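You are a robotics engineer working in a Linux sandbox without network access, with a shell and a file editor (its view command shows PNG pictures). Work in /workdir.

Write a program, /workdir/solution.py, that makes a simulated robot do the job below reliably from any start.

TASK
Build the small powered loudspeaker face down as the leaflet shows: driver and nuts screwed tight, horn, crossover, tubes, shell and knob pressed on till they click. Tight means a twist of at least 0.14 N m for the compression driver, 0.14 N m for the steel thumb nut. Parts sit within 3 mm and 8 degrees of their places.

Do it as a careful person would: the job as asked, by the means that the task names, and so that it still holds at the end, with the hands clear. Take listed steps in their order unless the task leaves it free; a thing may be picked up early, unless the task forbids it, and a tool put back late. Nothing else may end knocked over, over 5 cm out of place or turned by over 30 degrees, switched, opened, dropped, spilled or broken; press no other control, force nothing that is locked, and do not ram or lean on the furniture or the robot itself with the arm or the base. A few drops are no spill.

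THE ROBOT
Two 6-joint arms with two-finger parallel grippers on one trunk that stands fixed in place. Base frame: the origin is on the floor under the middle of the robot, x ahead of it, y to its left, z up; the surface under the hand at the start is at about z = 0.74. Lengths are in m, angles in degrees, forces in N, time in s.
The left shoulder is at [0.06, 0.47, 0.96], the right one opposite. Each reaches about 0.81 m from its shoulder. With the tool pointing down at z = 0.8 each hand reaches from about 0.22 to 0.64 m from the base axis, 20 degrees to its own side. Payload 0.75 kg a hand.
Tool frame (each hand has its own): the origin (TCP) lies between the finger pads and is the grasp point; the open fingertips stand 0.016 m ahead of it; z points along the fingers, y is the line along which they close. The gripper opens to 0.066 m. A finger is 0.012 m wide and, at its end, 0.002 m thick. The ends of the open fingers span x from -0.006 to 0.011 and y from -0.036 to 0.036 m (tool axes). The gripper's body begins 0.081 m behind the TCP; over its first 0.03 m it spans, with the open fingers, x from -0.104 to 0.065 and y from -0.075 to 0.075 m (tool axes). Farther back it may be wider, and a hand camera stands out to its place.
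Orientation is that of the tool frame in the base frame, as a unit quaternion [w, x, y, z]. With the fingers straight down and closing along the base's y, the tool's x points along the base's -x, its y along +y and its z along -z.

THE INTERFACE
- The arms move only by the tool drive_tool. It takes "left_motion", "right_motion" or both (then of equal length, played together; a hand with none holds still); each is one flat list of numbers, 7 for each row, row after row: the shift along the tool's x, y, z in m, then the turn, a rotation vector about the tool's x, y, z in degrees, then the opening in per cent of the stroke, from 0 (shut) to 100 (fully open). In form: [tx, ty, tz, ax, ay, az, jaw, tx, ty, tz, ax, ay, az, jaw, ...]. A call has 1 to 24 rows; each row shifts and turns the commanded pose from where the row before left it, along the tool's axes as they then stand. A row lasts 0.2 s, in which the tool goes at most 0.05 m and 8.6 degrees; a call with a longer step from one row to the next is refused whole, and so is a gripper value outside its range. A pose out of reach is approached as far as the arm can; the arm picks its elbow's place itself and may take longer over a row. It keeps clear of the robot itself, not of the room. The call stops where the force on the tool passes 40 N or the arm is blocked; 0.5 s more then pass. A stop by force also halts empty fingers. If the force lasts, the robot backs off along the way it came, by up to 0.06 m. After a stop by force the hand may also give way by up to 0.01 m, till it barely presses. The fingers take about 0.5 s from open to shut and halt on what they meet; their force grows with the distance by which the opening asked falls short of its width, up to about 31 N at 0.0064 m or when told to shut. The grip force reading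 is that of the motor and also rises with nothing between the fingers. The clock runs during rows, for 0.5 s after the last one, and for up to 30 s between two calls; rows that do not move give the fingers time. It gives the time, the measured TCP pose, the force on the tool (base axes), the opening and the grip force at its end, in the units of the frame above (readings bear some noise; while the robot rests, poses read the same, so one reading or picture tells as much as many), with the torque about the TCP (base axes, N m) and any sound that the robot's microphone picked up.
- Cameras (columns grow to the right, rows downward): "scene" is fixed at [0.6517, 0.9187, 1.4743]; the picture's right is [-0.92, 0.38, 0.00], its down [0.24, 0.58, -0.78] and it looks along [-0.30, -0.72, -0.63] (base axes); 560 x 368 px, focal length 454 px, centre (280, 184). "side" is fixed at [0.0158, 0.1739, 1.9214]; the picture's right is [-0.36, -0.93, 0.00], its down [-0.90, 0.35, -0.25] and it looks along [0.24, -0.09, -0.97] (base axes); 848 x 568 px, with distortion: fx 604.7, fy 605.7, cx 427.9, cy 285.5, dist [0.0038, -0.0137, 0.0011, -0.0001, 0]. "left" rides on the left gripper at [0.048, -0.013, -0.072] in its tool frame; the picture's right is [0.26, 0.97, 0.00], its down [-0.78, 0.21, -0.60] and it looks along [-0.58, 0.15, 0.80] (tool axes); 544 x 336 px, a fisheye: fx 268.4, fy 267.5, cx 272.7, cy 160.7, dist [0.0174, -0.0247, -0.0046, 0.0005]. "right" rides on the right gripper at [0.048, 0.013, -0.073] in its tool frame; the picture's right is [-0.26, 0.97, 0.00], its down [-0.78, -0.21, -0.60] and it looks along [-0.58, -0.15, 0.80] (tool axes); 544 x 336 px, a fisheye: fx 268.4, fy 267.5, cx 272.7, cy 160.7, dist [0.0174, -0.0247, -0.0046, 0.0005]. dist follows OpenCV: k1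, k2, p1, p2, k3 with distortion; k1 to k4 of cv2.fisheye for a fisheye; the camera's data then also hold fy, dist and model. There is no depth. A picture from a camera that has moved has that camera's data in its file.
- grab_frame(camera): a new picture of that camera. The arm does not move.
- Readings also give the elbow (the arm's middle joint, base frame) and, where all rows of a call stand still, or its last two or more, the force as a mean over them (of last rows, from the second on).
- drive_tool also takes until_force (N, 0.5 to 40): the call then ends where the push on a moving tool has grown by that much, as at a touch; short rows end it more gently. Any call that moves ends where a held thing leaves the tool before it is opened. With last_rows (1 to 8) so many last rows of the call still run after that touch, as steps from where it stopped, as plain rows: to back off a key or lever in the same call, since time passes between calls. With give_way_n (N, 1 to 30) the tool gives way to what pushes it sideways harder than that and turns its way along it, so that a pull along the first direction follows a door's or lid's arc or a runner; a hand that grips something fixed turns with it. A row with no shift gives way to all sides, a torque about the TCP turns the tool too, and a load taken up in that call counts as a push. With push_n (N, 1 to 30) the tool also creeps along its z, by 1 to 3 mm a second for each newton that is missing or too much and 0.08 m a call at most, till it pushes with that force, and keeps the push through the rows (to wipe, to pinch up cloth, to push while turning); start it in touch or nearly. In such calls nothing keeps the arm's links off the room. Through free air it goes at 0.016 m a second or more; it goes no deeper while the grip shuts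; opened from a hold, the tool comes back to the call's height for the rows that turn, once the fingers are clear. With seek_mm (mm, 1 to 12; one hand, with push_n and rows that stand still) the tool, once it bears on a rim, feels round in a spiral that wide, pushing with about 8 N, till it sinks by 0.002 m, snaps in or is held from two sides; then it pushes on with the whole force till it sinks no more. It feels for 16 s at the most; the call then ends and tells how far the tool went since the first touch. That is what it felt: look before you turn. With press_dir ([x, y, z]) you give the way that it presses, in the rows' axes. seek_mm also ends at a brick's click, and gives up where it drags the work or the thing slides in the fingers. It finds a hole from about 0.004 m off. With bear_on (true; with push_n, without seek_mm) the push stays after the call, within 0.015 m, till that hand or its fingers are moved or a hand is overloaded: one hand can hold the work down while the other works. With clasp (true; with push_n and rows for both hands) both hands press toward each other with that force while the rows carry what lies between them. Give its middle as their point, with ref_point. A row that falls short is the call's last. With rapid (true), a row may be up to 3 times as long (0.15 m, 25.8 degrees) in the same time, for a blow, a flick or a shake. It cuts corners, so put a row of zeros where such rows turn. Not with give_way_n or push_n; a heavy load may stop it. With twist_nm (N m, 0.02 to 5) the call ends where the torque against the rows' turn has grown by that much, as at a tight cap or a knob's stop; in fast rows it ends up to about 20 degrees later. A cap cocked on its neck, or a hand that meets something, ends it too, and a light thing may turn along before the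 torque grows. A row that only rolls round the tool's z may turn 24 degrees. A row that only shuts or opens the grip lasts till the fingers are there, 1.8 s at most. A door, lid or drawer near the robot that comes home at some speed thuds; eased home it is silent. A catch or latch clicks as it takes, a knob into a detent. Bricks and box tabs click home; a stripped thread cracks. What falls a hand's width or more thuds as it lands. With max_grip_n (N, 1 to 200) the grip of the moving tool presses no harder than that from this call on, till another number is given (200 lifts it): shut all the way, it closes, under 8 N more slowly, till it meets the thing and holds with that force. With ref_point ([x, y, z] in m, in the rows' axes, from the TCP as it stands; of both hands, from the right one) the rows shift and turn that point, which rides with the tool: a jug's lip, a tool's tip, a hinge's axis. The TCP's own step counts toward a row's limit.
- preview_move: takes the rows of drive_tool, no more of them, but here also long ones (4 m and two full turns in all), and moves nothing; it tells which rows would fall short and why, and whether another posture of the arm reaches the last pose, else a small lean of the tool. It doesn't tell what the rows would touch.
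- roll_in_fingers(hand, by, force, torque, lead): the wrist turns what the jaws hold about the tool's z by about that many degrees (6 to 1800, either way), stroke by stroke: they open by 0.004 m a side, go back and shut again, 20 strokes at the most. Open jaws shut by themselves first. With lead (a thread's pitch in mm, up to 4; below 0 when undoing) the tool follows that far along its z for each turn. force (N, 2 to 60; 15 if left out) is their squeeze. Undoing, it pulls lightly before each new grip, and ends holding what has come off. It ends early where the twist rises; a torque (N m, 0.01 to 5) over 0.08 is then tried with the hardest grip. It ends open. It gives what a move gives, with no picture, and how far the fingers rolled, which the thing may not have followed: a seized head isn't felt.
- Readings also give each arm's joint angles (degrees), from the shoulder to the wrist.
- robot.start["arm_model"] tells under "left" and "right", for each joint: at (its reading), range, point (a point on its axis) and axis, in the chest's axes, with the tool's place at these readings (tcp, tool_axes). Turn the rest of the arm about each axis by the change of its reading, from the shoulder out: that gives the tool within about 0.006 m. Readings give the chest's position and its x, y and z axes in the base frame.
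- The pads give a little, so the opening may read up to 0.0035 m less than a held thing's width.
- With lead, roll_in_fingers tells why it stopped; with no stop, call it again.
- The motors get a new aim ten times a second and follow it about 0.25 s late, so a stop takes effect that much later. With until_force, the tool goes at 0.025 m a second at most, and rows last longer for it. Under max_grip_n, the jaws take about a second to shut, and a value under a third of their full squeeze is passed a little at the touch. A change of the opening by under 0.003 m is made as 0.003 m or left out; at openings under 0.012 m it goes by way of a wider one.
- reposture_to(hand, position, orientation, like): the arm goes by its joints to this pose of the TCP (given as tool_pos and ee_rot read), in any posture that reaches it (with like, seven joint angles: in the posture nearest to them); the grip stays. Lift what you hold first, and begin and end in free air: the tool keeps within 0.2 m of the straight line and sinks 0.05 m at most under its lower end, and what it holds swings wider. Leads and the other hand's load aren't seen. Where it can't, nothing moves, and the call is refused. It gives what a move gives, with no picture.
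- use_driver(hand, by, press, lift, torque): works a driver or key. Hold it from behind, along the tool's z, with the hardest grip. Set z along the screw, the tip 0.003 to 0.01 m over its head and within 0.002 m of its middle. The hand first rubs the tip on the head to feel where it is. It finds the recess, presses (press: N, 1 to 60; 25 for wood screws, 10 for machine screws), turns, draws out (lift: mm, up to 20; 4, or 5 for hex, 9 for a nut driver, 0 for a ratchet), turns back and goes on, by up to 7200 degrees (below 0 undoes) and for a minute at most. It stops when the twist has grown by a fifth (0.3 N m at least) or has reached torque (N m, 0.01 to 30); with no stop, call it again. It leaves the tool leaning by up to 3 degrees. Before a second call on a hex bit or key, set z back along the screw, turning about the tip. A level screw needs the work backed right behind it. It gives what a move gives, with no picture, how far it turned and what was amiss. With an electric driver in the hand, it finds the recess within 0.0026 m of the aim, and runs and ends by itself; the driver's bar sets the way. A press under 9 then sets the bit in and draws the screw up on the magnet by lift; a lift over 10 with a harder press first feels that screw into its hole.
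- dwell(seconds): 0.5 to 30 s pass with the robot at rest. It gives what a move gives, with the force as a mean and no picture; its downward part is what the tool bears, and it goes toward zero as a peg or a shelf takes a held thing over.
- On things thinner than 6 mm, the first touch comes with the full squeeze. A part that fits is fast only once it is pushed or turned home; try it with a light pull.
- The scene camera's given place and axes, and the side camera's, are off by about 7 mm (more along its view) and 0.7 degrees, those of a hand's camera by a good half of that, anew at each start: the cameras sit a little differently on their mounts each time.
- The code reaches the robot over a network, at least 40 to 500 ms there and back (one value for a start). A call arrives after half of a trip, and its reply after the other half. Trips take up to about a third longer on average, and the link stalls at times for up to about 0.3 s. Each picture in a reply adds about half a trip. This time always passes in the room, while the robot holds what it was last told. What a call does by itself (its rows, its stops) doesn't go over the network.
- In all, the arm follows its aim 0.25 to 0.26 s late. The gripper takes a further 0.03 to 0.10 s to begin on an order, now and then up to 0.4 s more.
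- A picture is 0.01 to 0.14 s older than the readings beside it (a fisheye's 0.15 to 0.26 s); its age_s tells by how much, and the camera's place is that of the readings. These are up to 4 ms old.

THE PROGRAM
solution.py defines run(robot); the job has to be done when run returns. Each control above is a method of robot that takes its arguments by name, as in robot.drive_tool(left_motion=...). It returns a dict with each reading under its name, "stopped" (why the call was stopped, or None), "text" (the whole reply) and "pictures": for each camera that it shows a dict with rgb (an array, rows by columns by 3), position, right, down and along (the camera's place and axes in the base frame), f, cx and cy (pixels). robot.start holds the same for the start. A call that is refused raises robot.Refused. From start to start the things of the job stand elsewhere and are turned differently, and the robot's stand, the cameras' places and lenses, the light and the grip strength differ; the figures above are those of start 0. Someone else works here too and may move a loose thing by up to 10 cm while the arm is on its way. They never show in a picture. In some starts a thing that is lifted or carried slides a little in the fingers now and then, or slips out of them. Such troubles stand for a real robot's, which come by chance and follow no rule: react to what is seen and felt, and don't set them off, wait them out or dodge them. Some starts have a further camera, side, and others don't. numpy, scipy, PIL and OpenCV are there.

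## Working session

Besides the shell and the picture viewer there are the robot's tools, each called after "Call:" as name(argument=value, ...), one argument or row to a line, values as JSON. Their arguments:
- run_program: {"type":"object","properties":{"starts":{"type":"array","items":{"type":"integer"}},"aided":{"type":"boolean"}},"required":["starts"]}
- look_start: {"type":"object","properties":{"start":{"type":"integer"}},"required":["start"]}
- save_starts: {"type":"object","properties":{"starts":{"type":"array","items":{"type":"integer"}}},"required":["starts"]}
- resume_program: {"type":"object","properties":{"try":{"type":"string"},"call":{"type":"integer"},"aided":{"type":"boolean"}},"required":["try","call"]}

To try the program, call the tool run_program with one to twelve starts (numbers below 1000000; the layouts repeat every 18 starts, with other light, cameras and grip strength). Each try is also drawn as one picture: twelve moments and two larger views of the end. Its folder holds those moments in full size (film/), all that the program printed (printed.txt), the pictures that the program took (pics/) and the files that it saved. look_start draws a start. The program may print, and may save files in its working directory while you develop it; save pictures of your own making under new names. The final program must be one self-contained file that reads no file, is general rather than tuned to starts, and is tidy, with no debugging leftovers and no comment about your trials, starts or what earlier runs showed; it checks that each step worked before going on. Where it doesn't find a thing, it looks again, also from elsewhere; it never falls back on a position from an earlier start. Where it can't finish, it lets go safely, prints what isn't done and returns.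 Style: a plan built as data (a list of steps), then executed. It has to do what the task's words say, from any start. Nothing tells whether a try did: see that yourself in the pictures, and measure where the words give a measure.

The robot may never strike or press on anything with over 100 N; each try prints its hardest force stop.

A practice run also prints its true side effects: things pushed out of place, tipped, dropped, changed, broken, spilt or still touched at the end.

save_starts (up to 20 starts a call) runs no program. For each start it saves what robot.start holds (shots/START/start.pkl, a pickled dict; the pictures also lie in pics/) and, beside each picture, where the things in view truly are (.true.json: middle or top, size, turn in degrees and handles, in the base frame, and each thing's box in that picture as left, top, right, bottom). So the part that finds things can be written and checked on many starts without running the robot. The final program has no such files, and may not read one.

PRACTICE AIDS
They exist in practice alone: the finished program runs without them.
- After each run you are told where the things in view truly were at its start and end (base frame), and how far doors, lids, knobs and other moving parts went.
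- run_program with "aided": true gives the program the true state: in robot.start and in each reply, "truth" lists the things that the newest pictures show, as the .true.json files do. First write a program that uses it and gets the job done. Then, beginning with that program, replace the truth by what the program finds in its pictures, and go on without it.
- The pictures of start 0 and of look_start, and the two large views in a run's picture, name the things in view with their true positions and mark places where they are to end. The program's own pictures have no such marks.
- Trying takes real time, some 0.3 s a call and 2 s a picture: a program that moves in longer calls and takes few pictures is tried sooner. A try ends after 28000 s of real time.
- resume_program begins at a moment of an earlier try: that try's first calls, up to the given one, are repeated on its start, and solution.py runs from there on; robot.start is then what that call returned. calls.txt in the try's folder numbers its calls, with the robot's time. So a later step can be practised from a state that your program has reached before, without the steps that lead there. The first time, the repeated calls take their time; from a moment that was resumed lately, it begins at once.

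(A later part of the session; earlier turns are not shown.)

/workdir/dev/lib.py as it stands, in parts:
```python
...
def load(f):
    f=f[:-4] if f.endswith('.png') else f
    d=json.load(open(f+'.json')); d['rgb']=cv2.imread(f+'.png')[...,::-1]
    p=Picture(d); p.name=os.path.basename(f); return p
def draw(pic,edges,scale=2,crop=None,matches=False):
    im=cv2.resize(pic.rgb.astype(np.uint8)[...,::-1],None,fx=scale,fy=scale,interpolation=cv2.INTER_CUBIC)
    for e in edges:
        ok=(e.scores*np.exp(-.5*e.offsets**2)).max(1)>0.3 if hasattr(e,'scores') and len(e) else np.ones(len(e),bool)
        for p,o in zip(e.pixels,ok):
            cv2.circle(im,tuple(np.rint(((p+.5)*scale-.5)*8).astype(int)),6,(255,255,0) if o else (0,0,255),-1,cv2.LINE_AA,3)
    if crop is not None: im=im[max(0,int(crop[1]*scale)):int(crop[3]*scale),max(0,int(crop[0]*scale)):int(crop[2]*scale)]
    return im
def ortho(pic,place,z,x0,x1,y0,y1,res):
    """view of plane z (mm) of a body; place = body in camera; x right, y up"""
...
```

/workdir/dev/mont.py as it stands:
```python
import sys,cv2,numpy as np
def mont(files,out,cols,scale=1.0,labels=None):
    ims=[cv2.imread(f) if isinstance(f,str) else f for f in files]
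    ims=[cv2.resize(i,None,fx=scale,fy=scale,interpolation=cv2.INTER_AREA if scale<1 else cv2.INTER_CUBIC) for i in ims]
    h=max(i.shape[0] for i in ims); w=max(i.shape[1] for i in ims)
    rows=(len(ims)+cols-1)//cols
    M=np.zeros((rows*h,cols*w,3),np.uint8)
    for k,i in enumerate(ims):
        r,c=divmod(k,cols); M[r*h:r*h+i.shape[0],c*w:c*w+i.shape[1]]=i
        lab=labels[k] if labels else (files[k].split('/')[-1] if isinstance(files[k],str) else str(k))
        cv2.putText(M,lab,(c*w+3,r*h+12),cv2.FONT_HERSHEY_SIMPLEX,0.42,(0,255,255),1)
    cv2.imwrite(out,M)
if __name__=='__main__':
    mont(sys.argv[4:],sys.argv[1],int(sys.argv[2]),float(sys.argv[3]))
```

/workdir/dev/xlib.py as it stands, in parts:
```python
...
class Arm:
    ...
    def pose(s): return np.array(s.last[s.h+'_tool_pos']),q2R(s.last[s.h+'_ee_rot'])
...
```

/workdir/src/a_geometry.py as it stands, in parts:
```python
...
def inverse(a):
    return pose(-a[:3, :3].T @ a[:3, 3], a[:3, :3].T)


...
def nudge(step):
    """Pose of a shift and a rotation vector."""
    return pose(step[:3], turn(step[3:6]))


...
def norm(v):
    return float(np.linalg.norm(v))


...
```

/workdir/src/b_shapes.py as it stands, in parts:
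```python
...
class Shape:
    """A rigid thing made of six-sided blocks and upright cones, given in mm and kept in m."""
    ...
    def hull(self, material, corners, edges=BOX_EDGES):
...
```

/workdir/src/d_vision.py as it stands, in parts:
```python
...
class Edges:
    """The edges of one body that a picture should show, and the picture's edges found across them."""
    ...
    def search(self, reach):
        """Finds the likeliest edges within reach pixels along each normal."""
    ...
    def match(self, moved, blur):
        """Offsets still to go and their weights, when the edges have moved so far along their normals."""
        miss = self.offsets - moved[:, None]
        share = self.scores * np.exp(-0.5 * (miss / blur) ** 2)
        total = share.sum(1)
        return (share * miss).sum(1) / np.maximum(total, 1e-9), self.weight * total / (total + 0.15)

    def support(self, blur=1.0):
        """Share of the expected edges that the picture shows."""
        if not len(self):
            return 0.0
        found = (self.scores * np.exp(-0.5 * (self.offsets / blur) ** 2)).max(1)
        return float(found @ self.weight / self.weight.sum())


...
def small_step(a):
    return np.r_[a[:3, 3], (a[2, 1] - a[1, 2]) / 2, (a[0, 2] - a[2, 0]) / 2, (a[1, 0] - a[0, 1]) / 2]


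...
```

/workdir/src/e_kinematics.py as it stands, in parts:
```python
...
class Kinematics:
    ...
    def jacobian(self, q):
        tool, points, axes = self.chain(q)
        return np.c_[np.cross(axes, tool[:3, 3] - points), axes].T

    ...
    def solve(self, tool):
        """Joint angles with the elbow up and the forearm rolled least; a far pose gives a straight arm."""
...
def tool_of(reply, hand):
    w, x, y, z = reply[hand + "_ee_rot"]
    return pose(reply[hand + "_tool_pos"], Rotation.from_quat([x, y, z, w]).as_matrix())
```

Call:
run_program(
  starts=[0,13,8,15],
  aided=true,
)

```text
start 0: the program ran to its end; ended at 80 s after 49 calls; force stops 0; side effects: none; picture: runs/007_start0/film.png
truly, at the start (base frame, m): speaker baffle middle [0.44, 0.08, 0.759], turned -90.0 degrees; woofer middle [0.499, -0.163, 0.768], turned -98.0 degrees; amplifier plate middle [0.428, -0.381, 0.756], turned 11.0 degrees; tweeter horn middle [0.287, 0.001, 0.762], turned 94.0 degrees; compression driver middle [0.276, -0.227, 0.754], turned -90.0 degrees; crossover board middle [0.23, -0.354, 0.75], turned 18.0 degrees; red port tube middle [0.364, -0.188, 0.753], turned 53.0 degrees; red port tube middle [0.238, -0.1, 0.753], turned 46.0 degrees; rear shell middle [0.428, 0.454, 0.795], turned 120.0 degrees; steel thumb nut middle [0.233, 0.337, 0.751], turned 60.0 degrees; steel thumb nut middle [0.225, 0.105, 0.751], turned -33.0 degrees; steel thumb nut middle [0.323, -0.1, 0.751], turned -102.0 degrees; steel thumb nut middle [0.611, 0.05, 0.751], turned 173.0 degrees; yellow volume knob middle [0.288, 0.207, 0.748], turned -124.0 degrees
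truly, at the end (base frame, m): speaker baffle middle [0.44, 0.08, 0.759], turned -90.0 degrees; woofer middle [0.499, -0.163, 0.768], turned -98.0 degrees; amplifier plate middle [0.428, -0.381, 0.756], turned 11.0 degrees; tweeter horn middle [0.287, 0.001, 0.762], turned 94.0 degrees; compression driver middle [0.276, -0.227, 0.754], turned -90.0 degrees; crossover board middle [0.23, -0.354, 0.75], turned 18.0 degrees; red port tube middle [0.364, -0.188, 0.753], turned 53.0 degrees; red port tube middle [0.238, -0.1, 0.753], turned 46.0 degrees; rear shell middle [0.428, 0.454, 0.795], turned 120.0 degrees; steel thumb nut middle [0.233, 0.337, 0.751], turned 60.0 degrees; steel thumb nut middle [0.225, 0.105, 0.751], turned -33.0 degrees; steel thumb nut middle [0.323, -0.1, 0.751], turned -102.0 degrees; steel thumb nut middle [0.611, 0.05, 0.751], turned 173.0 degrees; yellow volume knob middle [0.288, 0.207, 0.748], turned -124.0 degrees
eft go [0.441 0.192 0.941] err mm [-0.3 -6.3  1.4] deg [-0.3 -0.5 -0.3] F [-0.4, -1.1, 1.1] t 7.4
left go [0.334 0.042 0.941] err mm [ 1.7  4.8 -1.3] deg [ 0.4  0.3 -0.4] F [-1.7, 3.5, -0.5] t 11.8
left go [0.309 0.184 0.892] err mm [-1.6 -6.2 -1.2] deg [-0.2 -0.1  0.3] F [1.4, -2.6, -0.8] t 14.7
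left go [0.379 0.129 0.842] err mm [-4.8  2.3  1.9] deg [-0.2 -0.1 -0.3] F [-1.8, 1.9, -0.7] t 16.6
left go [0.386 0.081 0.86 ] err mm [ 5.2  4.2 -1. ] deg [0.2 0.2 0. ] F [-0.9, 3.1, -0.2] t 18.9
left go [0.422 0.132 0.86 ] err mm [-3.1 -4.1 -6.4] deg [0.1 0.7 0.2] F [0.4, 0.4, -1.5] t 22.5
left go [0.359 0.169 0.867] err mm [ 4.9 -0.1  1.4] deg [-0.2 -0.4 -0.2] F [2.2, -1.8, -0.9] t 24.8
left go [0.377 0.107 0.886] err mm [-1.6  4.   4.4] deg [ 0.1 -0.2 -0.1] F [-0.9, 1.8, 0.5] t 29.1
left go [0.404 0.147 0.893] err mm [-1.5 -6.9 -5.9] deg [ 0.4  0.5 -0.4] F [3.5, -2.3, 0.3] t 32.1
left go [0.406 0.144 0.868] err mm [ 0.  -0.5  1.4] deg [-0.4 -0.1  0.2] F [2.2, -1.7, -0.9] t 34.0
left go [0.247 0.235 0.917] err mm [2.5 2.3 3. ] deg [-0.6 -0.5  1.2] F [1.6, -2.4, -0.8] t 39.8
left go [0.3 0.4 1. ] err mm [-4.7 -1.4 -3.3] deg [-0.6  0.1 -1.3] F [-1.7, 0.9, -1.3] t 42.7
right go [ 0.372 -0.011  0.958] err mm [-0.3 -5.7 -2.4] deg [-0.4 -0.2 -0.3] F [-2.4, -4.0, -1.3] t 45.5
right go [ 0.441 -0.082  0.941] err mm [ 0.2  5.4 -8.5] deg [-0.7  0.4  0.1] F [3.8, 3.7, 1.1] t 48.5
far [0.44  0.03  0.759] -10 -10 0.620729187338726
right go [ 0.309 -0.074  0.892] err mm [ 2.1 -0.3  4.5] deg [-0.1 -0.3  0.3] F [1.4, 1.3, -1.8] t 51.4
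right go [ 0.379 -0.019  0.842] err mm [-4.1 -1.6  5.5] deg [ 0.6 -0.3  0.2] F [-2.2, -2.4, 0.5] t 53.2
right go [0.386 0.029 0.86 ] err mm [ 5.4 -1.9 -0.2] deg [-0.2 -0.3 -0.1] F [-2.1, -4.0, 0.9] t 55.6
right go [ 0.422 -0.022  0.86 ] err mm [ -3.8   4.8 -12.4] deg [-0.5  0.8 -0.4] F [3.1, 4.1, -0.8] t 58.9
right go [ 0.359 -0.059  0.867] err mm [ 3.3 -1.6  2.2] deg [0.4 0.  0.2] F [3.3, 2.4, -0.2] t 61.2
right go [0.377 0.003 0.886] err mm [ 0.1 -3.1  9. ] deg [-0.  -0.5  0.4] F [-2.4, -4.5, -0.9] t 65.6
right go [ 0.404 -0.037  0.893] err mm [-4.8  4.9 -8.8] deg [-0.4  0.6  0.1] F [2.9, 3.7, -0.7] t 68.6
right go [ 0.406 -0.034  0.868] err mm [-0.2 -0.3 -0.3] deg [-0.4  0.1 -0.1] F [1.2, 2.2, -1.1] t 70.6
right go [ 0.247 -0.125  0.917] err mm [ 2.9 -2.5  4.4] deg [ 1.  -0.8 -0.9] F [-0.1, 1.3, -0.1] t 76.3
right go [ 0.3 -0.4  1. ] err mm [-1.8  2.3 -2.7] deg [0.8 0.1 0.7] F [-1.5, -0.4, -0.3] t 79.4
real 7430.821262836456 7501.556906700134

start 13: the program ran to its end; ended at 74 s after 49 calls; force stops 0; side effects: none; picture: runs/007_start13/film.png
truly, at the start (base frame, m): speaker baffle middle [0.44, 0.08, 0.759], turned -90.0 degrees; woofer middle [0.503, -0.142, 0.768], turned -88.0 degrees; amplifier plate middle [0.485, -0.388, 0.756], turned -75.0 degrees; tweeter horn middle [0.373, -0.167, 0.762], turned -131.0 degrees; compression driver middle [0.302, -0.296, 0.754], turned -55.0 degrees; crossover board middle [0.222, -0.288, 0.75], turned -8.0 degrees; red port tube middle [0.238, 0.015, 0.753], turned 100.0 degrees; red port tube middle [0.346, -0.421, 0.753], turned 109.0 degrees; rear shell middle [0.356, 0.409, 0.795], turned -89.0 degrees; steel thumb nut middle [0.27, 0.122, 0.751], turned -104.0 degrees; steel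 thumb nut middle [0.305, 0.209, 0.751], turned -52.0 degrees; steel thumb nut middle [0.233, 0.079, 0.751], turned -54.0 degrees; steel thumb nut middle [0.303, -0.011, 0.751], turned -90.0 degrees; yellow volume knob middle [0.289, -0.162, 0.748], turned -96.0 degrees; leaflet middle [0.72, 0.101, 0.873], turned -79.0 degrees
truly, at the end (base frame, m): speaker baffle middle [0.44, 0.08, 0.759], turned -90.0 degrees; woofer middle [0.503, -0.142, 0.768], turned -88.0 degrees; amplifier plate middle [0.485, -0.388, 0.756], turned -75.0 degrees; tweeter horn middle [0.373, -0.167, 0.762], turned -131.0 degrees; compression driver middle [0.302, -0.296, 0.754], turned -55.0 degrees; crossover board middle [0.222, -0.288, 0.75], turned -8.0 degrees; red port tube middle [0.238, 0.015, 0.753], turned 100.0 degrees; red port tube middle [0.346, -0.421, 0.753], turned 109.0 degrees; rear shell middle [0.356, 0.409, 0.795], turned -89.0 degrees; steel thumb nut middle [0.27, 0.122, 0.751], turned -104.0 degrees; steel thumb nut middle [0.305, 0.209, 0.751], turned -52.0 degrees; steel thumb nut middle [0.233, 0.079, 0.751], turned -54.0 degrees; steel thumb nut middle [0.303, -0.011, 0.751], turned -90.0 degrees; yellow volume knob middle [0.289, -0.162, 0.748], turned -96.0 degrees
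0.1] t 4.4
left go [0.441 0.192 0.941] err mm [ 1.1 -1.7  2.7] deg [-0.3 -0.2  0.3] F [-0.5, 0.3, 1.2] t 6.9
left go [0.334 0.042 0.941] err mm [ 2.   3.6 -5.1] deg [ 0.5  0.1 -0.5] F [-1.6, 3.5, -0.9] t 11.0
left go [0.309 0.184 0.892] err mm [-0.9 -4.1 -1. ] deg [0.1 0.  0.4] F [0.2, -2.1, -0.4] t 13.8
left go [0.379 0.129 0.842] err mm [-4.4  2.1  2.8] deg [-0.5 -0.2 -0.1] F [-2.2, 1.4, 0.6] t 15.4
left go [0.386 0.081 0.86 ] err mm [ 5.2  3.4 -1.2] deg [ 0.4  0.1 -0.1] F [-0.9, 3.2, 0.4] t 17.7
left go [0.422 0.132 0.86 ] err mm [-3.7 -3.8 -8. ] deg [0.5 0.8 0.3] F [-0.8, 0.8, -0.3] t 20.7
left go [0.359 0.169 0.867] err mm [5.4 0.2 2.1] deg [-0.8 -0.5 -0.3] F [2.0, -2.0, 0.2] t 22.8
left go [0.377 0.107 0.886] err mm [-1.7  3.4  4.5] deg [ 0.2 -0.3  0. ] F [-2.6, 3.0, 0.0] t 27.0
left go [0.404 0.147 0.893] err mm [-1.7 -6.5 -5.7] deg [ 0.3  0.5 -0.9] F [2.4, -1.5, 0.6] t 29.7
left go [0.406 0.144 0.868] err mm [0.  0.5 1.5] deg [-0.  -0.1  0.6] F [1.5, -1.5, 0.0] t 31.4
left go [0.247 0.235 0.917] err mm [2.6 1.3 3. ] deg [-1.1 -0.5  1.1] F [1.2, -1.1, 0.0] t 37.0
left go [0.3 0.4 1. ] err mm [-3.1 -3.2 -1.6] deg [ 0.  -0.1 -1.7] F [-2.3, 0.8, -0.6] t 39.8
right go [ 0.372 -0.011  0.958] err mm [-3.8 -4.9 -3.2] deg [-0.9 -0.2 -0.4] F [-2.5, -4.4, -0.5] t 42.4
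right go [ 0.441 -0.082  0.941] err mm [ 1.7  4.9 -9.9] deg [-0.4  0.7  0.4] F [3.0, 4.1, -0.5] t 45.2
far [0.44  0.03  0.759] -10 -10 0.620729187338726
right go [ 0.309 -0.074  0.892] err mm [ 0.3 -0.9  4.6] deg [-0.  -0.4  0.1] F [2.7, 1.0, -0.6] t 47.9
right go [ 0.379 -0.019  0.842] err mm [-4.1 -0.6  7.3] deg [ 0.8 -0.1  0.3] F [-2.2, -2.5, 0.1] t 49.5
right go [0.386 0.029 0.86 ] err mm [ 6.1 -1.4 -2.5] deg [-0.2 -0.2  0. ] F [-2.2, -3.1, 0.2] t 51.6
right go [ 0.422 -0.022  0.86 ] err mm [ -5.2   3.3 -10.4] deg [-0.8  0.6 -0.2] F [2.6, 4.2, -0.7] t 54.6
right go [ 0.359 -0.059  0.867] err mm [ 4.4 -1.7  0.8] deg [ 0.3 -0.   0. ] F [2.3, 3.2, -0.6] t 56.9
right go [0.377 0.003 0.886] err mm [-0.4 -2.9 10.5] deg [ 0.7 -0.7  0.3] F [-3.7, -4.4, 0.1] t 61.0
right go [ 0.404 -0.037  0.893] err mm [-5.1  5.5 -9.4] deg [-0.9  0.7  0.6] F [1.6, 3.3, -0.1] t 63.8
right go [ 0.406 -0.034  0.868] err mm [ 1.2 -0.3  0.6] deg [ 0.1 -0.1 -0.3] F [2.1, 2.3, 0.1] t 65.6
right go [ 0.247 -0.125  0.917] err mm [ 2.1 -2.   4.5] deg [ 0.6 -0.7 -1. ] F [1.3, 2.2, -1.1] t 71.2
right go [ 0.3 -0.4  1. ] err mm [-2.5  2.8 -2.7] deg [1.  0.3 0.5] F [-1.3, 0.1, 0.7] t 74.0
real 7430.105620384216 7496.672235012054

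start 8: the program ran to its end; ended at 95 s after 51 calls; force stops 0; side effects: none; picture: runs/007_start8/film.png
truly, at the start (base frame, m): speaker baffle middle [0.421, 0.038, 0.759], turned -85.0 degrees; woofer middle [0.523, -0.196, 0.768], turned -83.0 degrees; amplifier plate middle [0.579, -0.429, 0.756], turned -178.0 degrees; tweeter horn middle [0.371, -0.174, 0.762], turned 83.0 degrees; compression driver middle [0.278, -0.223, 0.754], turned -90.0 degrees; crossover board middle [0.337, -0.469, 0.75], turned -53.0 degrees; red port tube middle [0.376, -0.27, 0.753], turned -17.0 degrees; red port tube middle [0.253, -0.337, 0.753], turned -144.0 degrees; rear shell middle [0.472, 0.475, 0.795], turned 72.0 degrees; steel thumb nut middle [0.412, 0.246, 0.751], turned 126.0 degrees; steel thumb nut middle [0.275, 0.128, 0.751], turned -107.0 degrees; steel thumb nut middle [0.275, -0.117, 0.751], turned -29.0 degrees; steel thumb nut middle [0.258, -0.024, 0.751], turned 64.0 degrees; yellow volume knob middle [0.244, 0.076, 0.748], turned 172.0 degrees; leaflet middle [0.714, -0.047, 0.873], turned -91.0 degrees
truly, at the end (base frame, m): speaker baffle middle [0.421, 0.038, 0.759], turned -85.0 degrees; woofer middle [0.523, -0.196, 0.768], turned -83.0 degrees; amplifier plate middle [0.579, -0.429, 0.756], turned -178.0 degrees; tweeter horn middle [0.371, -0.174, 0.762], turned 83.0 degrees; compression driver middle [0.278, -0.223, 0.754], turned -90.0 degrees; crossover board middle [0.337, -0.469, 0.75], turned -53.0 degrees; red port tube middle [0.376, -0.27, 0.753], turned -17.0 degrees; red port tube middle [0.253, -0.337, 0.753], turned -144.0 degrees; rear shell middle [0.472, 0.475, 0.795], turned 72.0 degrees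; steel thumb nut middle [0.412, 0.246, 0.751], turned 126.0 degrees; steel thumb nut middle [0.275, 0.128, 0.751], turned -107.0 degrees; steel thumb nut middle [0.275, -0.117, 0.751], turned -29.0 degrees; steel thumb nut middle [0.258, -0.024, 0.751], turned 64.0 degrees; yellow volume knob middle [0.244, 0.076, 0.748], turned 172.0 degrees
[ 0.2  0.2 -0.7] F [1.5, -0.5, -1.0] t 7.8
left go [0.315 0.    0.941] err mm [1.8 3.8 3.5] deg [-0.2 -0.3 -0.5] F [-1.1, 3.2, -0.7] t 12.9
left go [0.29  0.142 0.892] err mm [-1.9 -4.4 -2.4] deg [0.2 0.2 0.4] F [0.7, -1.5, -1.9] t 16.3
left go [0.36  0.087 0.842] err mm [-4.3  2.3  4.4] deg [-0.4 -0.1 -0.1] F [-2.1, 0.7, 0.6] t 18.5
left go [0.367 0.039 0.86 ] err mm [ 5.6  2.5 -0.8] deg [ 0.3 -0.2 -0.3] F [-0.7, 3.4, 0.6] t 21.4
left go [0.403 0.09  0.86 ] err mm [-3.8 -4.8 -9.5] deg [0.3 0.8 0.6] F [0.8, -1.8, -1.2] t 25.1
left go [0.34  0.127 0.867] err mm [5.1 3.3 1.5] deg [-0.2 -0.2 -0.2] F [1.4, -2.0, -1.8] t 28.1
left go [0.358 0.065 0.886] err mm [-1.4  1.5  7. ] deg [-0.3 -0.4 -0.1] F [-2.2, 2.3, -0.1] t 32.9
left go [0.385 0.105 0.893] err mm [-2.9 -4.9 -7.1] deg [ 0.4  0.6 -1. ] F [2.3, -1.7, -1.0] t 36.4
left go [0.387 0.102 0.868] err mm [ 0.2 -0.4 -0. ] deg [ 0.  -0.1  0.3] F [1.4, -2.0, -0.9] t 38.9
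left go [0.228 0.193 0.917] err mm [ 3.7 -0.   3.5] deg [-0.8 -0.4  1.2] F [1.3, -1.4, 0.1] t 45.1
left go [0.3 0.4 1. ] err mm [-5.  -3.8 -0.1] deg [-0.5  0.  -0.8] F [-2.1, 0.2, -1.4] t 48.3
right go [ 0.353 -0.053  0.958] err mm [-1.7 -6.1 -2.3] deg [-0.7  0.1 -0.4] F [-2.1, -1.8, -1.3] t 51.3
right go [ 0.422 -0.124  0.941] err mm [ 0.2  4.5 -7.9] deg [-0.4  0.5  0.3] F [2.0, 2.4, -0.8] t 54.7
right go [0.315 0.026 0.941] err mm [ 0.1 -3.2  5.4] deg [-0.2 -0.6  0.7] F [-2.3, -3.6, -0.6] t 59.5
right go [ 0.29  -0.116  0.892] err mm [-1.5  3.2 -2.6] deg [ 0.3  0.3 -0.5] F [1.0, 1.5, -1.0] t 62.9
right go [ 0.36  -0.061  0.842] err mm [-2.4 -2.7  4.1] deg [ 0.2 -0.3  0.3] F [-1.7, -1.5, 0.3] t 65.2
right go [ 0.367 -0.013  0.86 ] err mm [ 5.1 -1.4 -0.5] deg [-0.2 -0.2  0. ] F [-1.7, -2.7, 0.4] t 67.9
right go [ 0.403 -0.064  0.86 ] err mm [ -5.    2.9 -11.3] deg [-0.8  1.2 -0.4] F [-1.0, 0.1, -0.7] t 71.7
right go [ 0.34  -0.101  0.867] err mm [4.7 0.  2. ] deg [ 0.8 -0.5  0.3] F [1.6, 1.7, -0.6] t 74.5
right go [ 0.358 -0.039  0.886] err mm [-1.3 -2.2  7.5] deg [ 0.2 -0.4 -0.1] F [-1.9, -3.1, -0.1] t 79.4
right go [ 0.385 -0.079  0.893] err mm [-1.8  3.8 -8.4] deg [-0.4  0.5  0.8] F [2.8, 2.5, 0.1] t 82.9
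right go [ 0.387 -0.076  0.868] err mm [-1.3 -0.2  1.4] deg [-0.4  0.2 -0.6] F [1.0, 2.4, -0.7] t 85.3
right go [ 0.228 -0.167  0.917] err mm [ 4.  -1.8  1.3] deg [ 1.2 -0.5 -1.1] F [1.0, 1.3, -0.4] t 91.5
right go [ 0.3 -0.4  1. ] err mm [-3.4  2.2 -1.6] deg [0.7 0.1 1. ] F [-2.0, -0.7, -0.7] t 95.2
real 7431.50066447258 7512.7422869205475

start 15: the program ran to its end; ended at 71 s after 49 calls; force stops 0; side effects: none; picture: runs/007_start15/film.png
truly, at the start (base frame, m): speaker baffle middle [0.44, 0.08, 0.759], turned -90.0 degrees; woofer middle [0.511, -0.161, 0.768], turned -90.0 degrees; amplifier plate middle [0.574, -0.369, 0.756], turned -90.0 degrees; tweeter horn middle [0.328, -0.149, 0.762], turned -39.0 degrees; compression driver middle [0.363, -0.306, 0.754], turned -2.0 degrees; crossover board middle [0.301, -0.275, 0.75], turned 179.0 degrees; red port tube middle [0.276, 0.162, 0.753], turned -148.0 degrees; red port tube middle [0.413, -0.412, 0.753], turned 75.0 degrees; rear shell middle [0.403, 0.47, 0.795], turned 55.0 degrees; steel thumb nut middle [0.234, 0.039, 0.751], turned 77.0 degrees; steel thumb nut middle [0.284, 0.091, 0.751], turned 79.0 degrees; steel thumb nut middle [0.29, -0.031, 0.751], turned -137.0 degrees; steel thumb nut middle [0.246, -0.264, 0.751], turned 92.0 degrees; yellow volume knob middle [0.225, -0.122, 0.748], turned -18.0 degrees
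truly, at the end (base frame, m): speaker baffle middle [0.44, 0.08, 0.759], turned -90.0 degrees; woofer middle [0.511, -0.161, 0.768], turned -90.0 degrees; amplifier plate middle [0.574, -0.369, 0.756], turned -90.0 degrees; tweeter horn middle [0.328, -0.149, 0.762], turned -39.0 degrees; compression driver middle [0.363, -0.306, 0.754], turned -2.0 degrees; crossover board middle [0.301, -0.275, 0.75], turned 179.0 degrees; red port tube middle [0.276, 0.162, 0.753], turned -148.0 degrees; red port tube middle [0.413, -0.412, 0.753], turned 75.0 degrees; rear shell middle [0.403, 0.47, 0.795], turned 55.0 degrees; steel thumb nut middle [0.234, 0.039, 0.751], turned 77.0 degrees; steel thumb nut middle [0.284, 0.091, 0.751], turned 79.0 degrees; steel thumb nut middle [0.29, -0.031, 0.751], turned -137.0 degrees; steel thumb nut middle [0.246, -0.264, 0.751], turned 92.0 degrees; yellow volume knob middle [0.225, -0.122, 0.748], turned -18.0 degrees
 [0.441 0.192 0.941] err mm [2.8 0.  2.1] deg [-0.4 -0.  -0.1] F [-0.5, 0.6, -0.1] t 6.7
left go [0.334 0.042 0.941] err mm [ 1.3  2.4 -3.6] deg [ 0.3 -0.1 -0.3] F [-2.0, 2.0, -1.3] t 10.7
left go [0.309 0.184 0.892] err mm [ 1.2 -3.8 -2.1] deg [ 0.1 -0.1  0.5] F [0.9, -2.4, -0.5] t 13.4
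left go [0.379 0.129 0.842] err mm [-3.9  1.5  6.1] deg [-0.3 -0.2 -0.5] F [-1.1, 1.2, -0.1] t 14.8
left go [0.386 0.081 0.86 ] err mm [ 1.8  3.2 -4.5] deg [ 0.4  0.1 -0.1] F [-2.1, 2.7, -0.2] t 16.9
left go [0.422 0.132 0.86 ] err mm [-4.2 -3.5 -6.8] deg [0.2 0.9 0.2] F [-0.5, -0.7, -0.4] t 19.8
left go [0.359 0.169 0.867] err mm [ 6.7 -1.4  2.2] deg [-0.5 -0.5 -0. ] F [2.0, -1.6, 0.1] t 21.8
left go [0.377 0.107 0.886] err mm [-3.5  4.   5.2] deg [ 0.1 -0.4 -0.4] F [-1.8, 2.5, -0.2] t 25.8
left go [0.404 0.147 0.893] err mm [-0.2 -5.2 -5.6] deg [ 0.3  0.4 -0.1] F [1.9, -2.1, -0.7] t 28.5
left go [0.406 0.144 0.868] err mm [-1.1  0.2  1.6] deg [-0.1  0.2  0.4] F [1.3, -1.8, -1.1] t 30.1
left go [0.247 0.235 0.917] err mm [3.2 1.3 2.7] deg [-0.9 -0.5  0.9] F [1.2, -0.3, -1.4] t 35.5
left go [0.3 0.4 1. ] err mm [-4.8 -1.3 -2.2] deg [-0.2 -0.2 -1.4] F [-1.8, 0.2, -0.9] t 38.2
right go [ 0.372 -0.011  0.958] err mm [ 0.3 -2.9 -2.2] deg [-0.8 -0.2 -0.3] F [-3.0, -3.1, -1.1] t 40.8
right go [ 0.441 -0.082  0.941] err mm [ 0.6  2.1 -9. ] deg [-0.5  0.8  0.2] F [1.9, 1.4, -1.2] t 43.5
far [0.44  0.03  0.759] -10 -10 0.620729187338726
right go [ 0.309 -0.074  0.892] err mm [ 2.7 -0.9  2.7] deg [ 0.4 -0.6  0.3] F [1.4, 1.4, -1.0] t 46.1
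right go [ 0.379 -0.019  0.842] err mm [-6.7 -3.   5.1] deg [ 0.5 -0.2 -0.1] F [-1.2, -1.1, 0.4] t 47.5
right go [0.386 0.029 0.86 ] err mm [ 6.6 -0.2  1.3] deg [-0.3 -0.4  0.1] F [-1.8, -3.5, -0.6] t 49.5
right go [ 0.422 -0.022  0.86 ] err mm [ -1.6   4.  -12.6] deg [-0.7  0.7 -0.5] F [2.9, 3.0, -1.5] t 52.4
right go [ 0.359 -0.059  0.867] err mm [ 3.1 -1.3  0.5] deg [0.4 0.  0.3] F [3.2, 2.2, -0.4] t 54.5
right go [0.377 0.003 0.886] err mm [ 0.2 -2.4 11.3] deg [ 0.3 -0.6  0.3] F [-1.9, -5.1, -0.5] t 58.5
right go [ 0.404 -0.037  0.893] err mm [ -5.2   5.3 -10.1] deg [-0.8  0.8  0.6] F [2.1, 3.0, -0.7] t 61.1
right go [ 0.406 -0.034  0.868] err mm [ 0.  -1.   0.8] deg [ 0.2 -0.3 -0.3] F [1.6, 2.3, -0.9] t 62.8
right go [ 0.247 -0.125  0.917] err mm [ 2.9 -1.8  4.2] deg [ 0.8 -0.7 -1. ] F [1.6, 2.1, -0.7] t 68.3
right go [ 0.3 -0.4  1. ] err mm [-1.6  1.2  0.8] deg [0.9 0.5 0.5] F [-1.7, 0.1, -1.4] t 71.1
real 7426.923223018646 7495.735295057297
```

```bash
cd /workdir; grep -H real runs/0*/printed.txt; ls runs
```

```text
runs/007_start0/printed.txt:real 7430.821262836456 7501.556906700134
runs/007_start13/printed.txt:real 7430.105620384216 7496.672235012054
runs/007_start15/printed.txt:real 7426.923223018646 7495.735295057297
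runs/007_start8/printed.txt:real 7431.50066447258 7512.7422869205475
002_start1
003_start1
004_start1
005_start1
006_start1
007_start0
007_start13
007_start15
007_start8
```

```bash
cd /workdir
cat >> dev/lib.py <<'E'
def shots(run):
    """pictures of a run (needs log.pkl) with the last readings before each"""
    log=pickle.load(open(f'/workdir/runs/{run}/log.pkl','rb'))
    files=sorted(f for f in glob.glob(f'/workdir/runs/{run}/pics/*.png') if '/000_' not in f)
    out=[];last=log[0][2]
    for n,kw,r in log[1:]:
        if 'left_tool_pos' in r: last=r
        if n=='grab_frame':
            p=load(files[len(out)]); p.hand=kw['camera']; p.reply=last; p.truth=r.get('truth'); out.append(p)
    return out,log
E
cat > dev/m2.py <<'E'
from lib import *
S,log=shots('006_start1')
ims=[]
for i,sg in ((0,1),(0,-1),(9,-1),(9,1)):
    p=S[i]; m=inverse(tool_of(p.reply,p.hand))@p.read; w=p.reply[p.hand+'_grip_width']
    p.rgb=255*(p.rgb/255)**0.5
    # plane: X=tool z, Y=tool x
    pl=pose((0,sg*w/2,0),np.array([[0,1,0],[0,0,1],[1,0,0.]]))
    ims.append(ortho(p,inverse(m)@pl,0,-80,30,-30,40,0.14))
mont(ims,'/workdir/view/a.png',2)
E
cd dev; python3 m2.py
```

```text
(no output)
```

View /workdir/view/a.png

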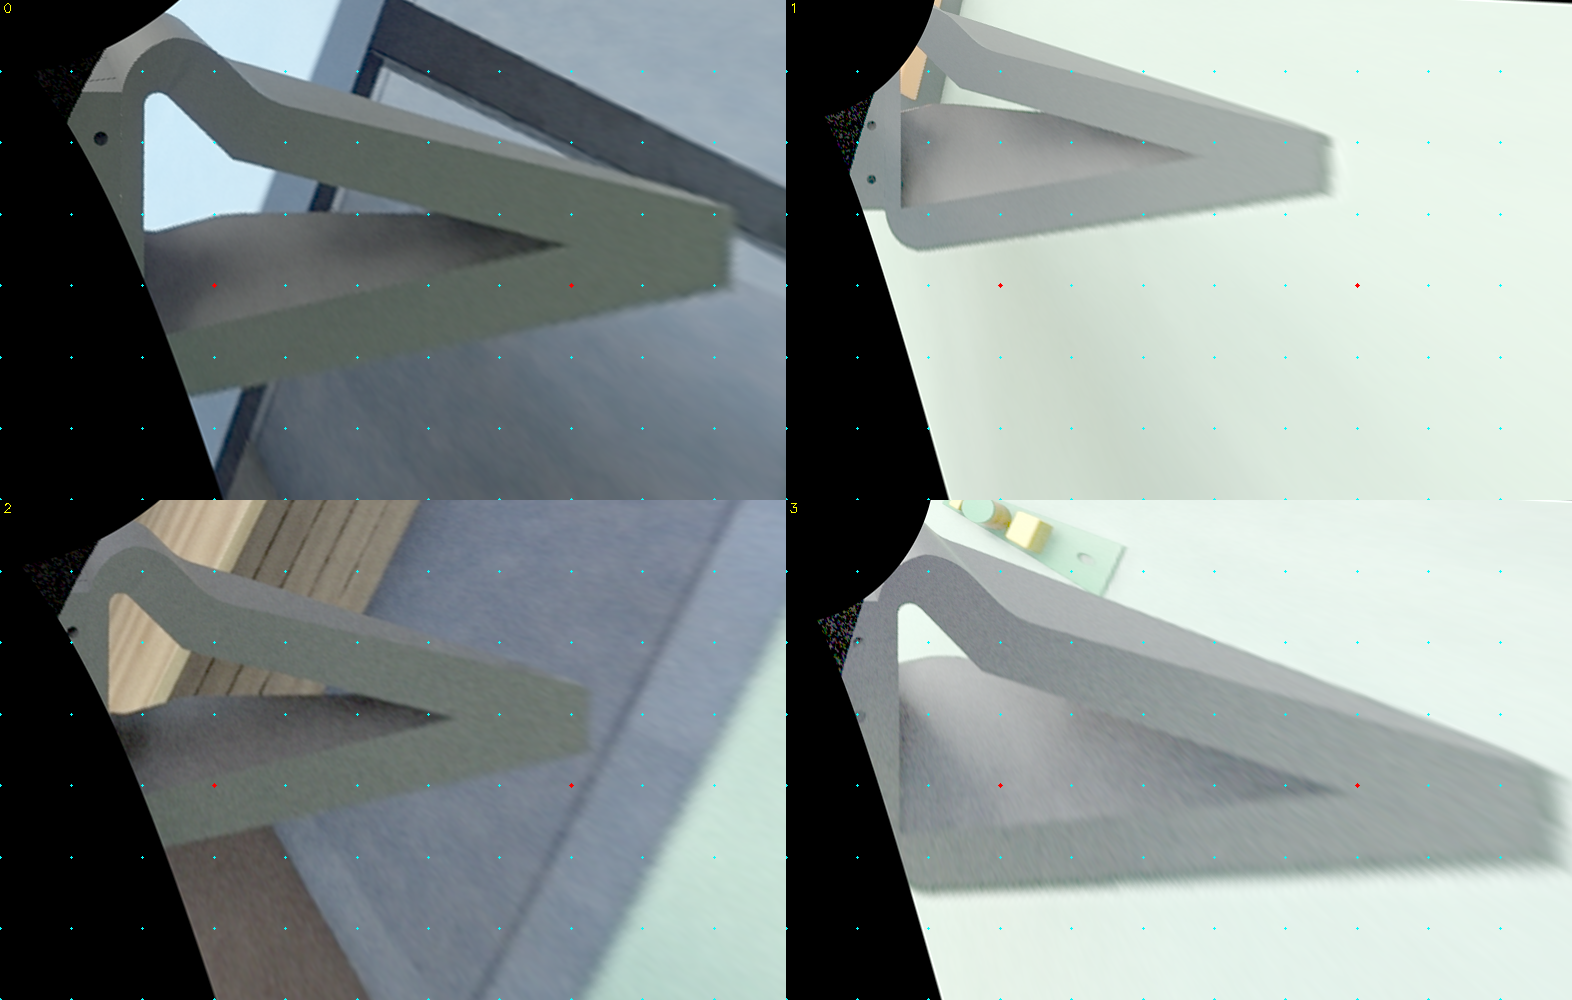

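```bash
cd /workdir; cat >> dev/lib.py <<'E'
from scipy.spatial import cKDTree
def _outline(shape,eye,spacing,ref):
    """outline of shape with the sample counts of ref"""
    key=round(np.log(spacing)*4); spacing=np.exp(key/4); parts=[]
    def line(a,b,a0,b0):
        n=max(1,int(round(norm(b0-a0)/spacing))); return a+(np.arange(n)[:,None]+.5)/n*(b-a)
    for (a,b),(a0,b0) in zip(shape.lines,ref.lines): parts.append(line(a,b,a0,b0))
    for (x,y,z,r),r0 in zip(shape.rings,ref.rings):
        n=max(8,int(2*np.pi*r0[3]/spacing)); a=np.arange(n)*2*np.pi/n
        parts.append(np.c_[x+r*np.cos(a),y+r*np.sin(a),z+0*a])
    def ends(c,side):
        x,y,r0,r1,z0,z1,_=c; away=np.hypot(eye[0]-x,eye[1]-y); at=r0+(r1-r0)*(eye[2]-z0)/(z1-z0)
        a=np.arctan2(eye[1]-y,eye[0]-x)+side*np.arccos(np.clip(at/away,-1,1))
        return [np.array([x+r*np.cos(a),y+r*np.sin(a),z]) for r,z in((r0,z0),(r1,z1))], z1-z0>1.5e-3 and abs(at)<away
    for c,c0 in zip(shape.cones,ref.cones):
        for side in(-1,1):
            e0,ok=ends(c0,side)
            if ok: parts.append(line(*ends(c,side)[0],*e0))
    return np.vstack(parts)
def fit_model(make,params,scene_of,spread,start=None,reaches=(6,4,3,2,2),spacing=3.0):
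    """params: name->(value,sigma) ; scene_of(shape,x)"""
    names=[n for n in params if params[n][1]>0]; sig=np.array([params[n][1] for n in names]); ns=len(names)
    spread=np.asarray(spread,float); x=np.zeros(ns+len(spread))
    if start is not None: x[ns:]=start/spread
    def vals(u): 
        d={n:v[0] for n,v in params.items()}; d.update({n:params[n][0]+s*a for n,s,a in zip(names,sig,u)}); return d
    for reach in reaches:
        sh=make(**vals(x[:ns])); shs=[make(**vals(x[:ns]+0.02*np.eye(ns)[k])) for k in range(ns)]
        pl=lambda v:[p for view in scene_of(sh,v*spread) for _,p in view[1]]
        ed=[];own=[]
        for pic,bodies,others,bd in scene_of(sh,x[ns:]*spread):
            for i,b in enumerate(bodies):
                ed.append(Edges(pic,*b,[*bodies[:i],*bodies[i+1:],*others],spacing,bd).search(reach)); own.append(b[0] is sh)
        base=[inverse(p) for p in pl(x[ns:])]
        chain=np.array([[small_step(b@p) for b,p in zip(base,pl(x[ns:]+1e-3*a))] for a in np.eye(len(spread))])/1e-3
        slopes=[]
        for i,e in enumerate(ed):
            J=np.zeros((len(e),ns))
            if own[i] and len(e):
                eye=inverse(e.place)[:3,3]; near=norm(np.clip(eye,sh.corners.min(0),sh.corners.max(0))-eye); sp=spacing*max(near,.07)/e.picture.focal[0]
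                idx=cKDTree(_outline(sh,eye,sp,sh)).query(e.points)[1]
                for k in range(ns): J[:,k]=((_outline(shs[k],eye,sp,sh)[idx]-e.points)*e.jacobian[:,:3]).sum(1)/0.02
            slopes.append(np.c_[J,e.jacobian@chain[:,i].T])
        step=np.zeros(len(x))
        for blur in np.geomspace(max(.6*reach,.8),max(.2*reach,.6),8):
            I,g=np.eye(len(x)),-(x+step)
            for e,s in zip(ed,slopes):
                m,w=e.match(s@step,blur); w=w/(1.2*max(blur,1))**2; I+=s.T@(s*w[:,None]); g+=s.T@(w*m)
            step+=np.linalg.solve(I,g)
        x=x+step
    sd=np.sqrt(np.diag(np.linalg.inv(I)))[:ns]*sig; v=vals(x[:ns])
    print(' '.join(f'{n}={v[n]:.2f}({s:.2f})' for n,s in zip(names,sd)))
    return v,x[ns:]*spread,ed
E
cat > dev/m3.py <<'E'
from lib import *
S,log=shots('006_start1')
views=[(S[i],'A'+S[i].hand,S[i].hand,S[i].reply) for i in (0,1,2,3,5,9,10,11,12,14)]
for s in (0,13,8,15):
    T,_=shots(f'007_start{s}')
    views+=[(p,f'{s}{p.hand}',p.hand,p.reply) for p in (T[4],T[8],T[-7],T[-3])]
keys=sorted({v[1] for v in views})
def make(x0,x1,b0,b1,t0,t1,t2,gap):
    s=Shape()
    s.hull('finger',[(b0,gap,-35),(b1,gap,-35),(b1,t1,-35),(b0,t2,-35),(x0,gap,16),(x1,gap,16),(x1,t0,16),(x0,t0,16)],BOX_EDGES[4:])
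    return s
MIR=np.diag([1,-1,1,1.])
def scene(sh,x):
    out=[]
    for p,k,h,r in views:
        i=keys.index(k); m=inverse(tool_of(r,h))@p.read; m=nudge(np.r_[x[6*i:6*i+3],0,0,0])@m@nudge(np.r_[0,0,0,x[6*i+3:6*i+6]]); w=r[h+'_grip_width']/2
        out.append((p,[(sh,inverse(m)@pose((0,w,0))),(sh,inverse(m)@pose((0,-w,0))@MIR)],[],'table'))
    return out
P=dict(x0=(-4,2),x1=(8,2),b0=(-15,3),b1=(20,3),t0=(2,1),t1=(22,8),t2=(22,.1),gap=(0,.5))
st=np.zeros(6*len(keys))
# coarse start by search over y,x,z of each mount
sh=make(**{k:v[0] for k,v in P.items()})
for i,k in enumerate(keys):
    best=(0,)
    for d in itertools.product((-4,0,4),(-6,-3,0,3,6),(-4,0,4)):
        x=st.copy(); x[6*i:6*i+3]=np.array(d)*MM
        v=[a for a,b in zip(scene(sh,x),views) if b[1]==k][0]
        sc=sum(Edges(v[0],*b,[],6).search(6).support(4) for b in v[1])
        if sc>best[0]: best=(sc,x)
    st=best[1]
v,x,ed=fit_model(make,P,scene,np.tile([.003]*3+[.006]*3,len(keys)),st,(16,12,8,6,4,3,2,2))
for k,a in zip(keys,x.reshape(-1,6)): print(k,a*[1e3,1e3,1e3,57.3,57.3,57.3])
pickle.dump(dict(zip(keys,x.reshape(-1,6))),open('mounts.pkl','wb'))
mont([draw(views[i][0],ed[2*i:2*i+2],1.15) for i in (0,2,4,5,9,10,12,16,22)],'/workdir/view/a.png',3)
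E
cd dev; time python3 m3.py
```

```text
x0=-2.27(0.80) x1=8.00(0.78) b0=-14.97(3.00) b1=19.02(1.54) t0=-0.07(0.08) t1=21.13(5.34) t2=22.00(0.10) gap=0.58(0.17)
0left [ 0.387 -2.566 -4.011  0.011  0.02  -0.208]
0right [-0.789 -0.759 -1.458 -0.062  0.013 -0.09 ]
13left [ 4.119 -0.646 -2.152  0.044  0.05  -0.024]
13right [-2.769 -2.196  5.841  0.001 -0.034  0.02 ]
15left [-0.342 -2.094  0.03  -0.009 -0.048  0.123]
15right [ 2.306  1.963 -4.127  0.02   0.029 -0.088]
8left [ 1.881 -2.408 -1.512  0.012 -0.092  0.034]
8right [ 1.884  1.014  0.224  0.042 -0.01   0.081]
Aleft [-6.565  4.666  3.45  -0.074  0.027  0.013]
Aright [-3.039  3.573  6.932  0.08   0.241 -0.019]
real	0m6.827s
user	0m6.290s
sys	0m0.565s
```

View /workdir/view/a.png

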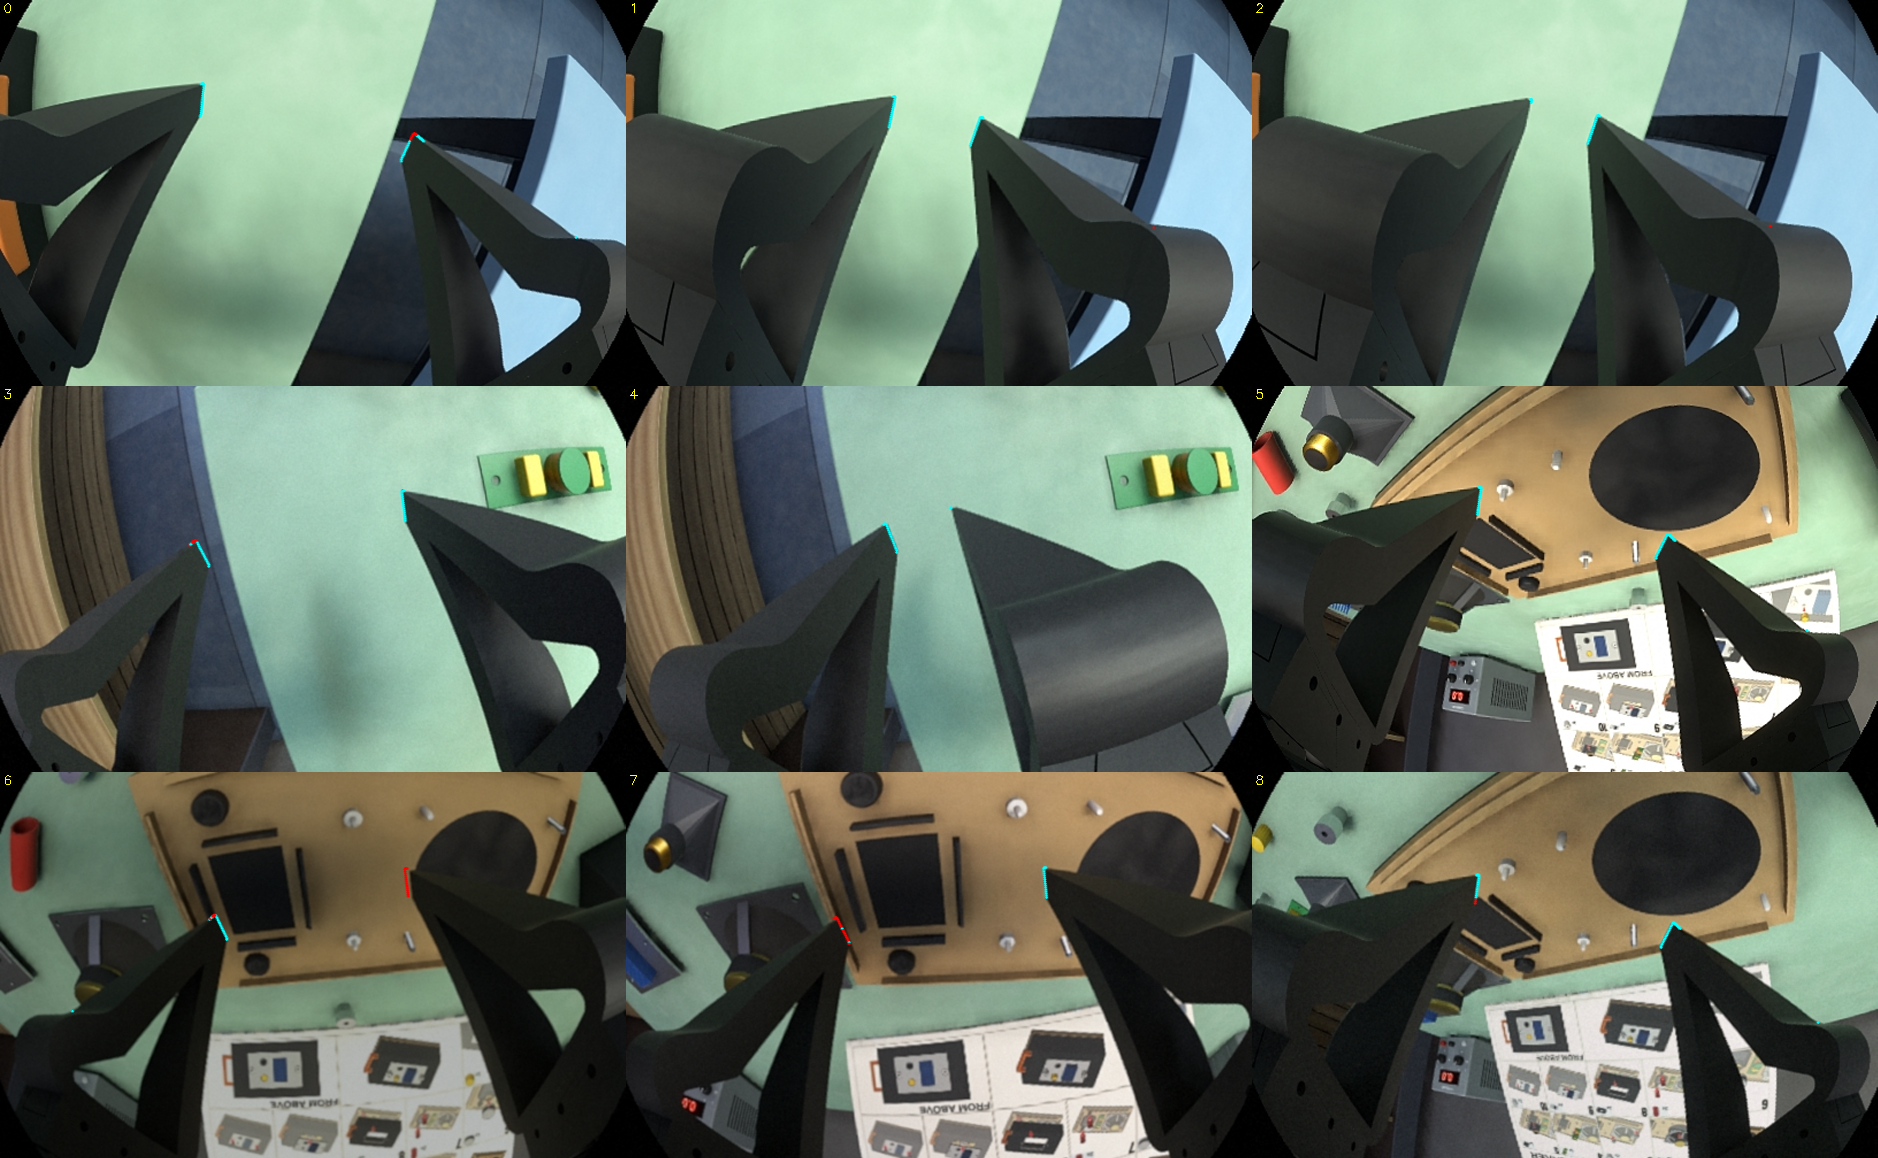

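```bash
cd /workdir/dev; python3 - <<'E'
s=open('m3.py').read()
s=s.replace("def make(x0,x1,b0,b1,t0,t1,t2,gap):","def make(x0,x1,b0,b1,t1,gap):\n    t0=gap+0.5; t2=t1")
s=s.replace("P=dict(x0=(-4,2),x1=(8,2),b0=(-15,3),b1=(20,3),t0=(2,1),t1=(22,8),t2=(22,.1),gap=(0,.5))","P=dict(x0=(-3,2),x1=(8,2),b0=(-13,3),b1=(20,3),t1=(22,8),gap=(0,.5))")
s=s.replace("1.15) for i in (0,2,4,5,9,10,12,16,22)]","1.15) for i in (0,2,5,9,12,16)]")
open('m3.py','w').write(s)
E
time python3 m3.py
```

```text
x0=-4.73(0.75) x1=6.34(0.75) b0=-12.73(0.74) b1=18.59(0.74) t1=18.86(0.11) gap=1.93(0.04)
0left [  1.788  -0.415 -10.174   0.063  -1.374  -0.878]
0right [-0.048 -1.651 -5.66  -0.266  0.592 -0.515]
13left [ 5.021  1.099 -7.099  0.224 -1.108 -0.149]
13right [-1.002 -4.951  1.129 -0.515  1.81   0.585]
15left [ 0.247 -2.115 -5.431  0.14  -0.495 -0.14 ]
15right [  2.711  -0.469 -10.25    0.728   1.389   0.176]
8left [  6.748  -4.654 -16.443  -0.353  -0.798  -0.818]
8right [ 2.447 -2.366 -6.159  0.863  1.786  0.475]
Aleft [-6.288  5.38  -2.179  0.27  -0.449  0.093]
Aright [-2.855  0.756  0.56   1.191  1.93  -0.253]
real	0m7.905s
user	0m8.647s
sys	0m0.328s
```

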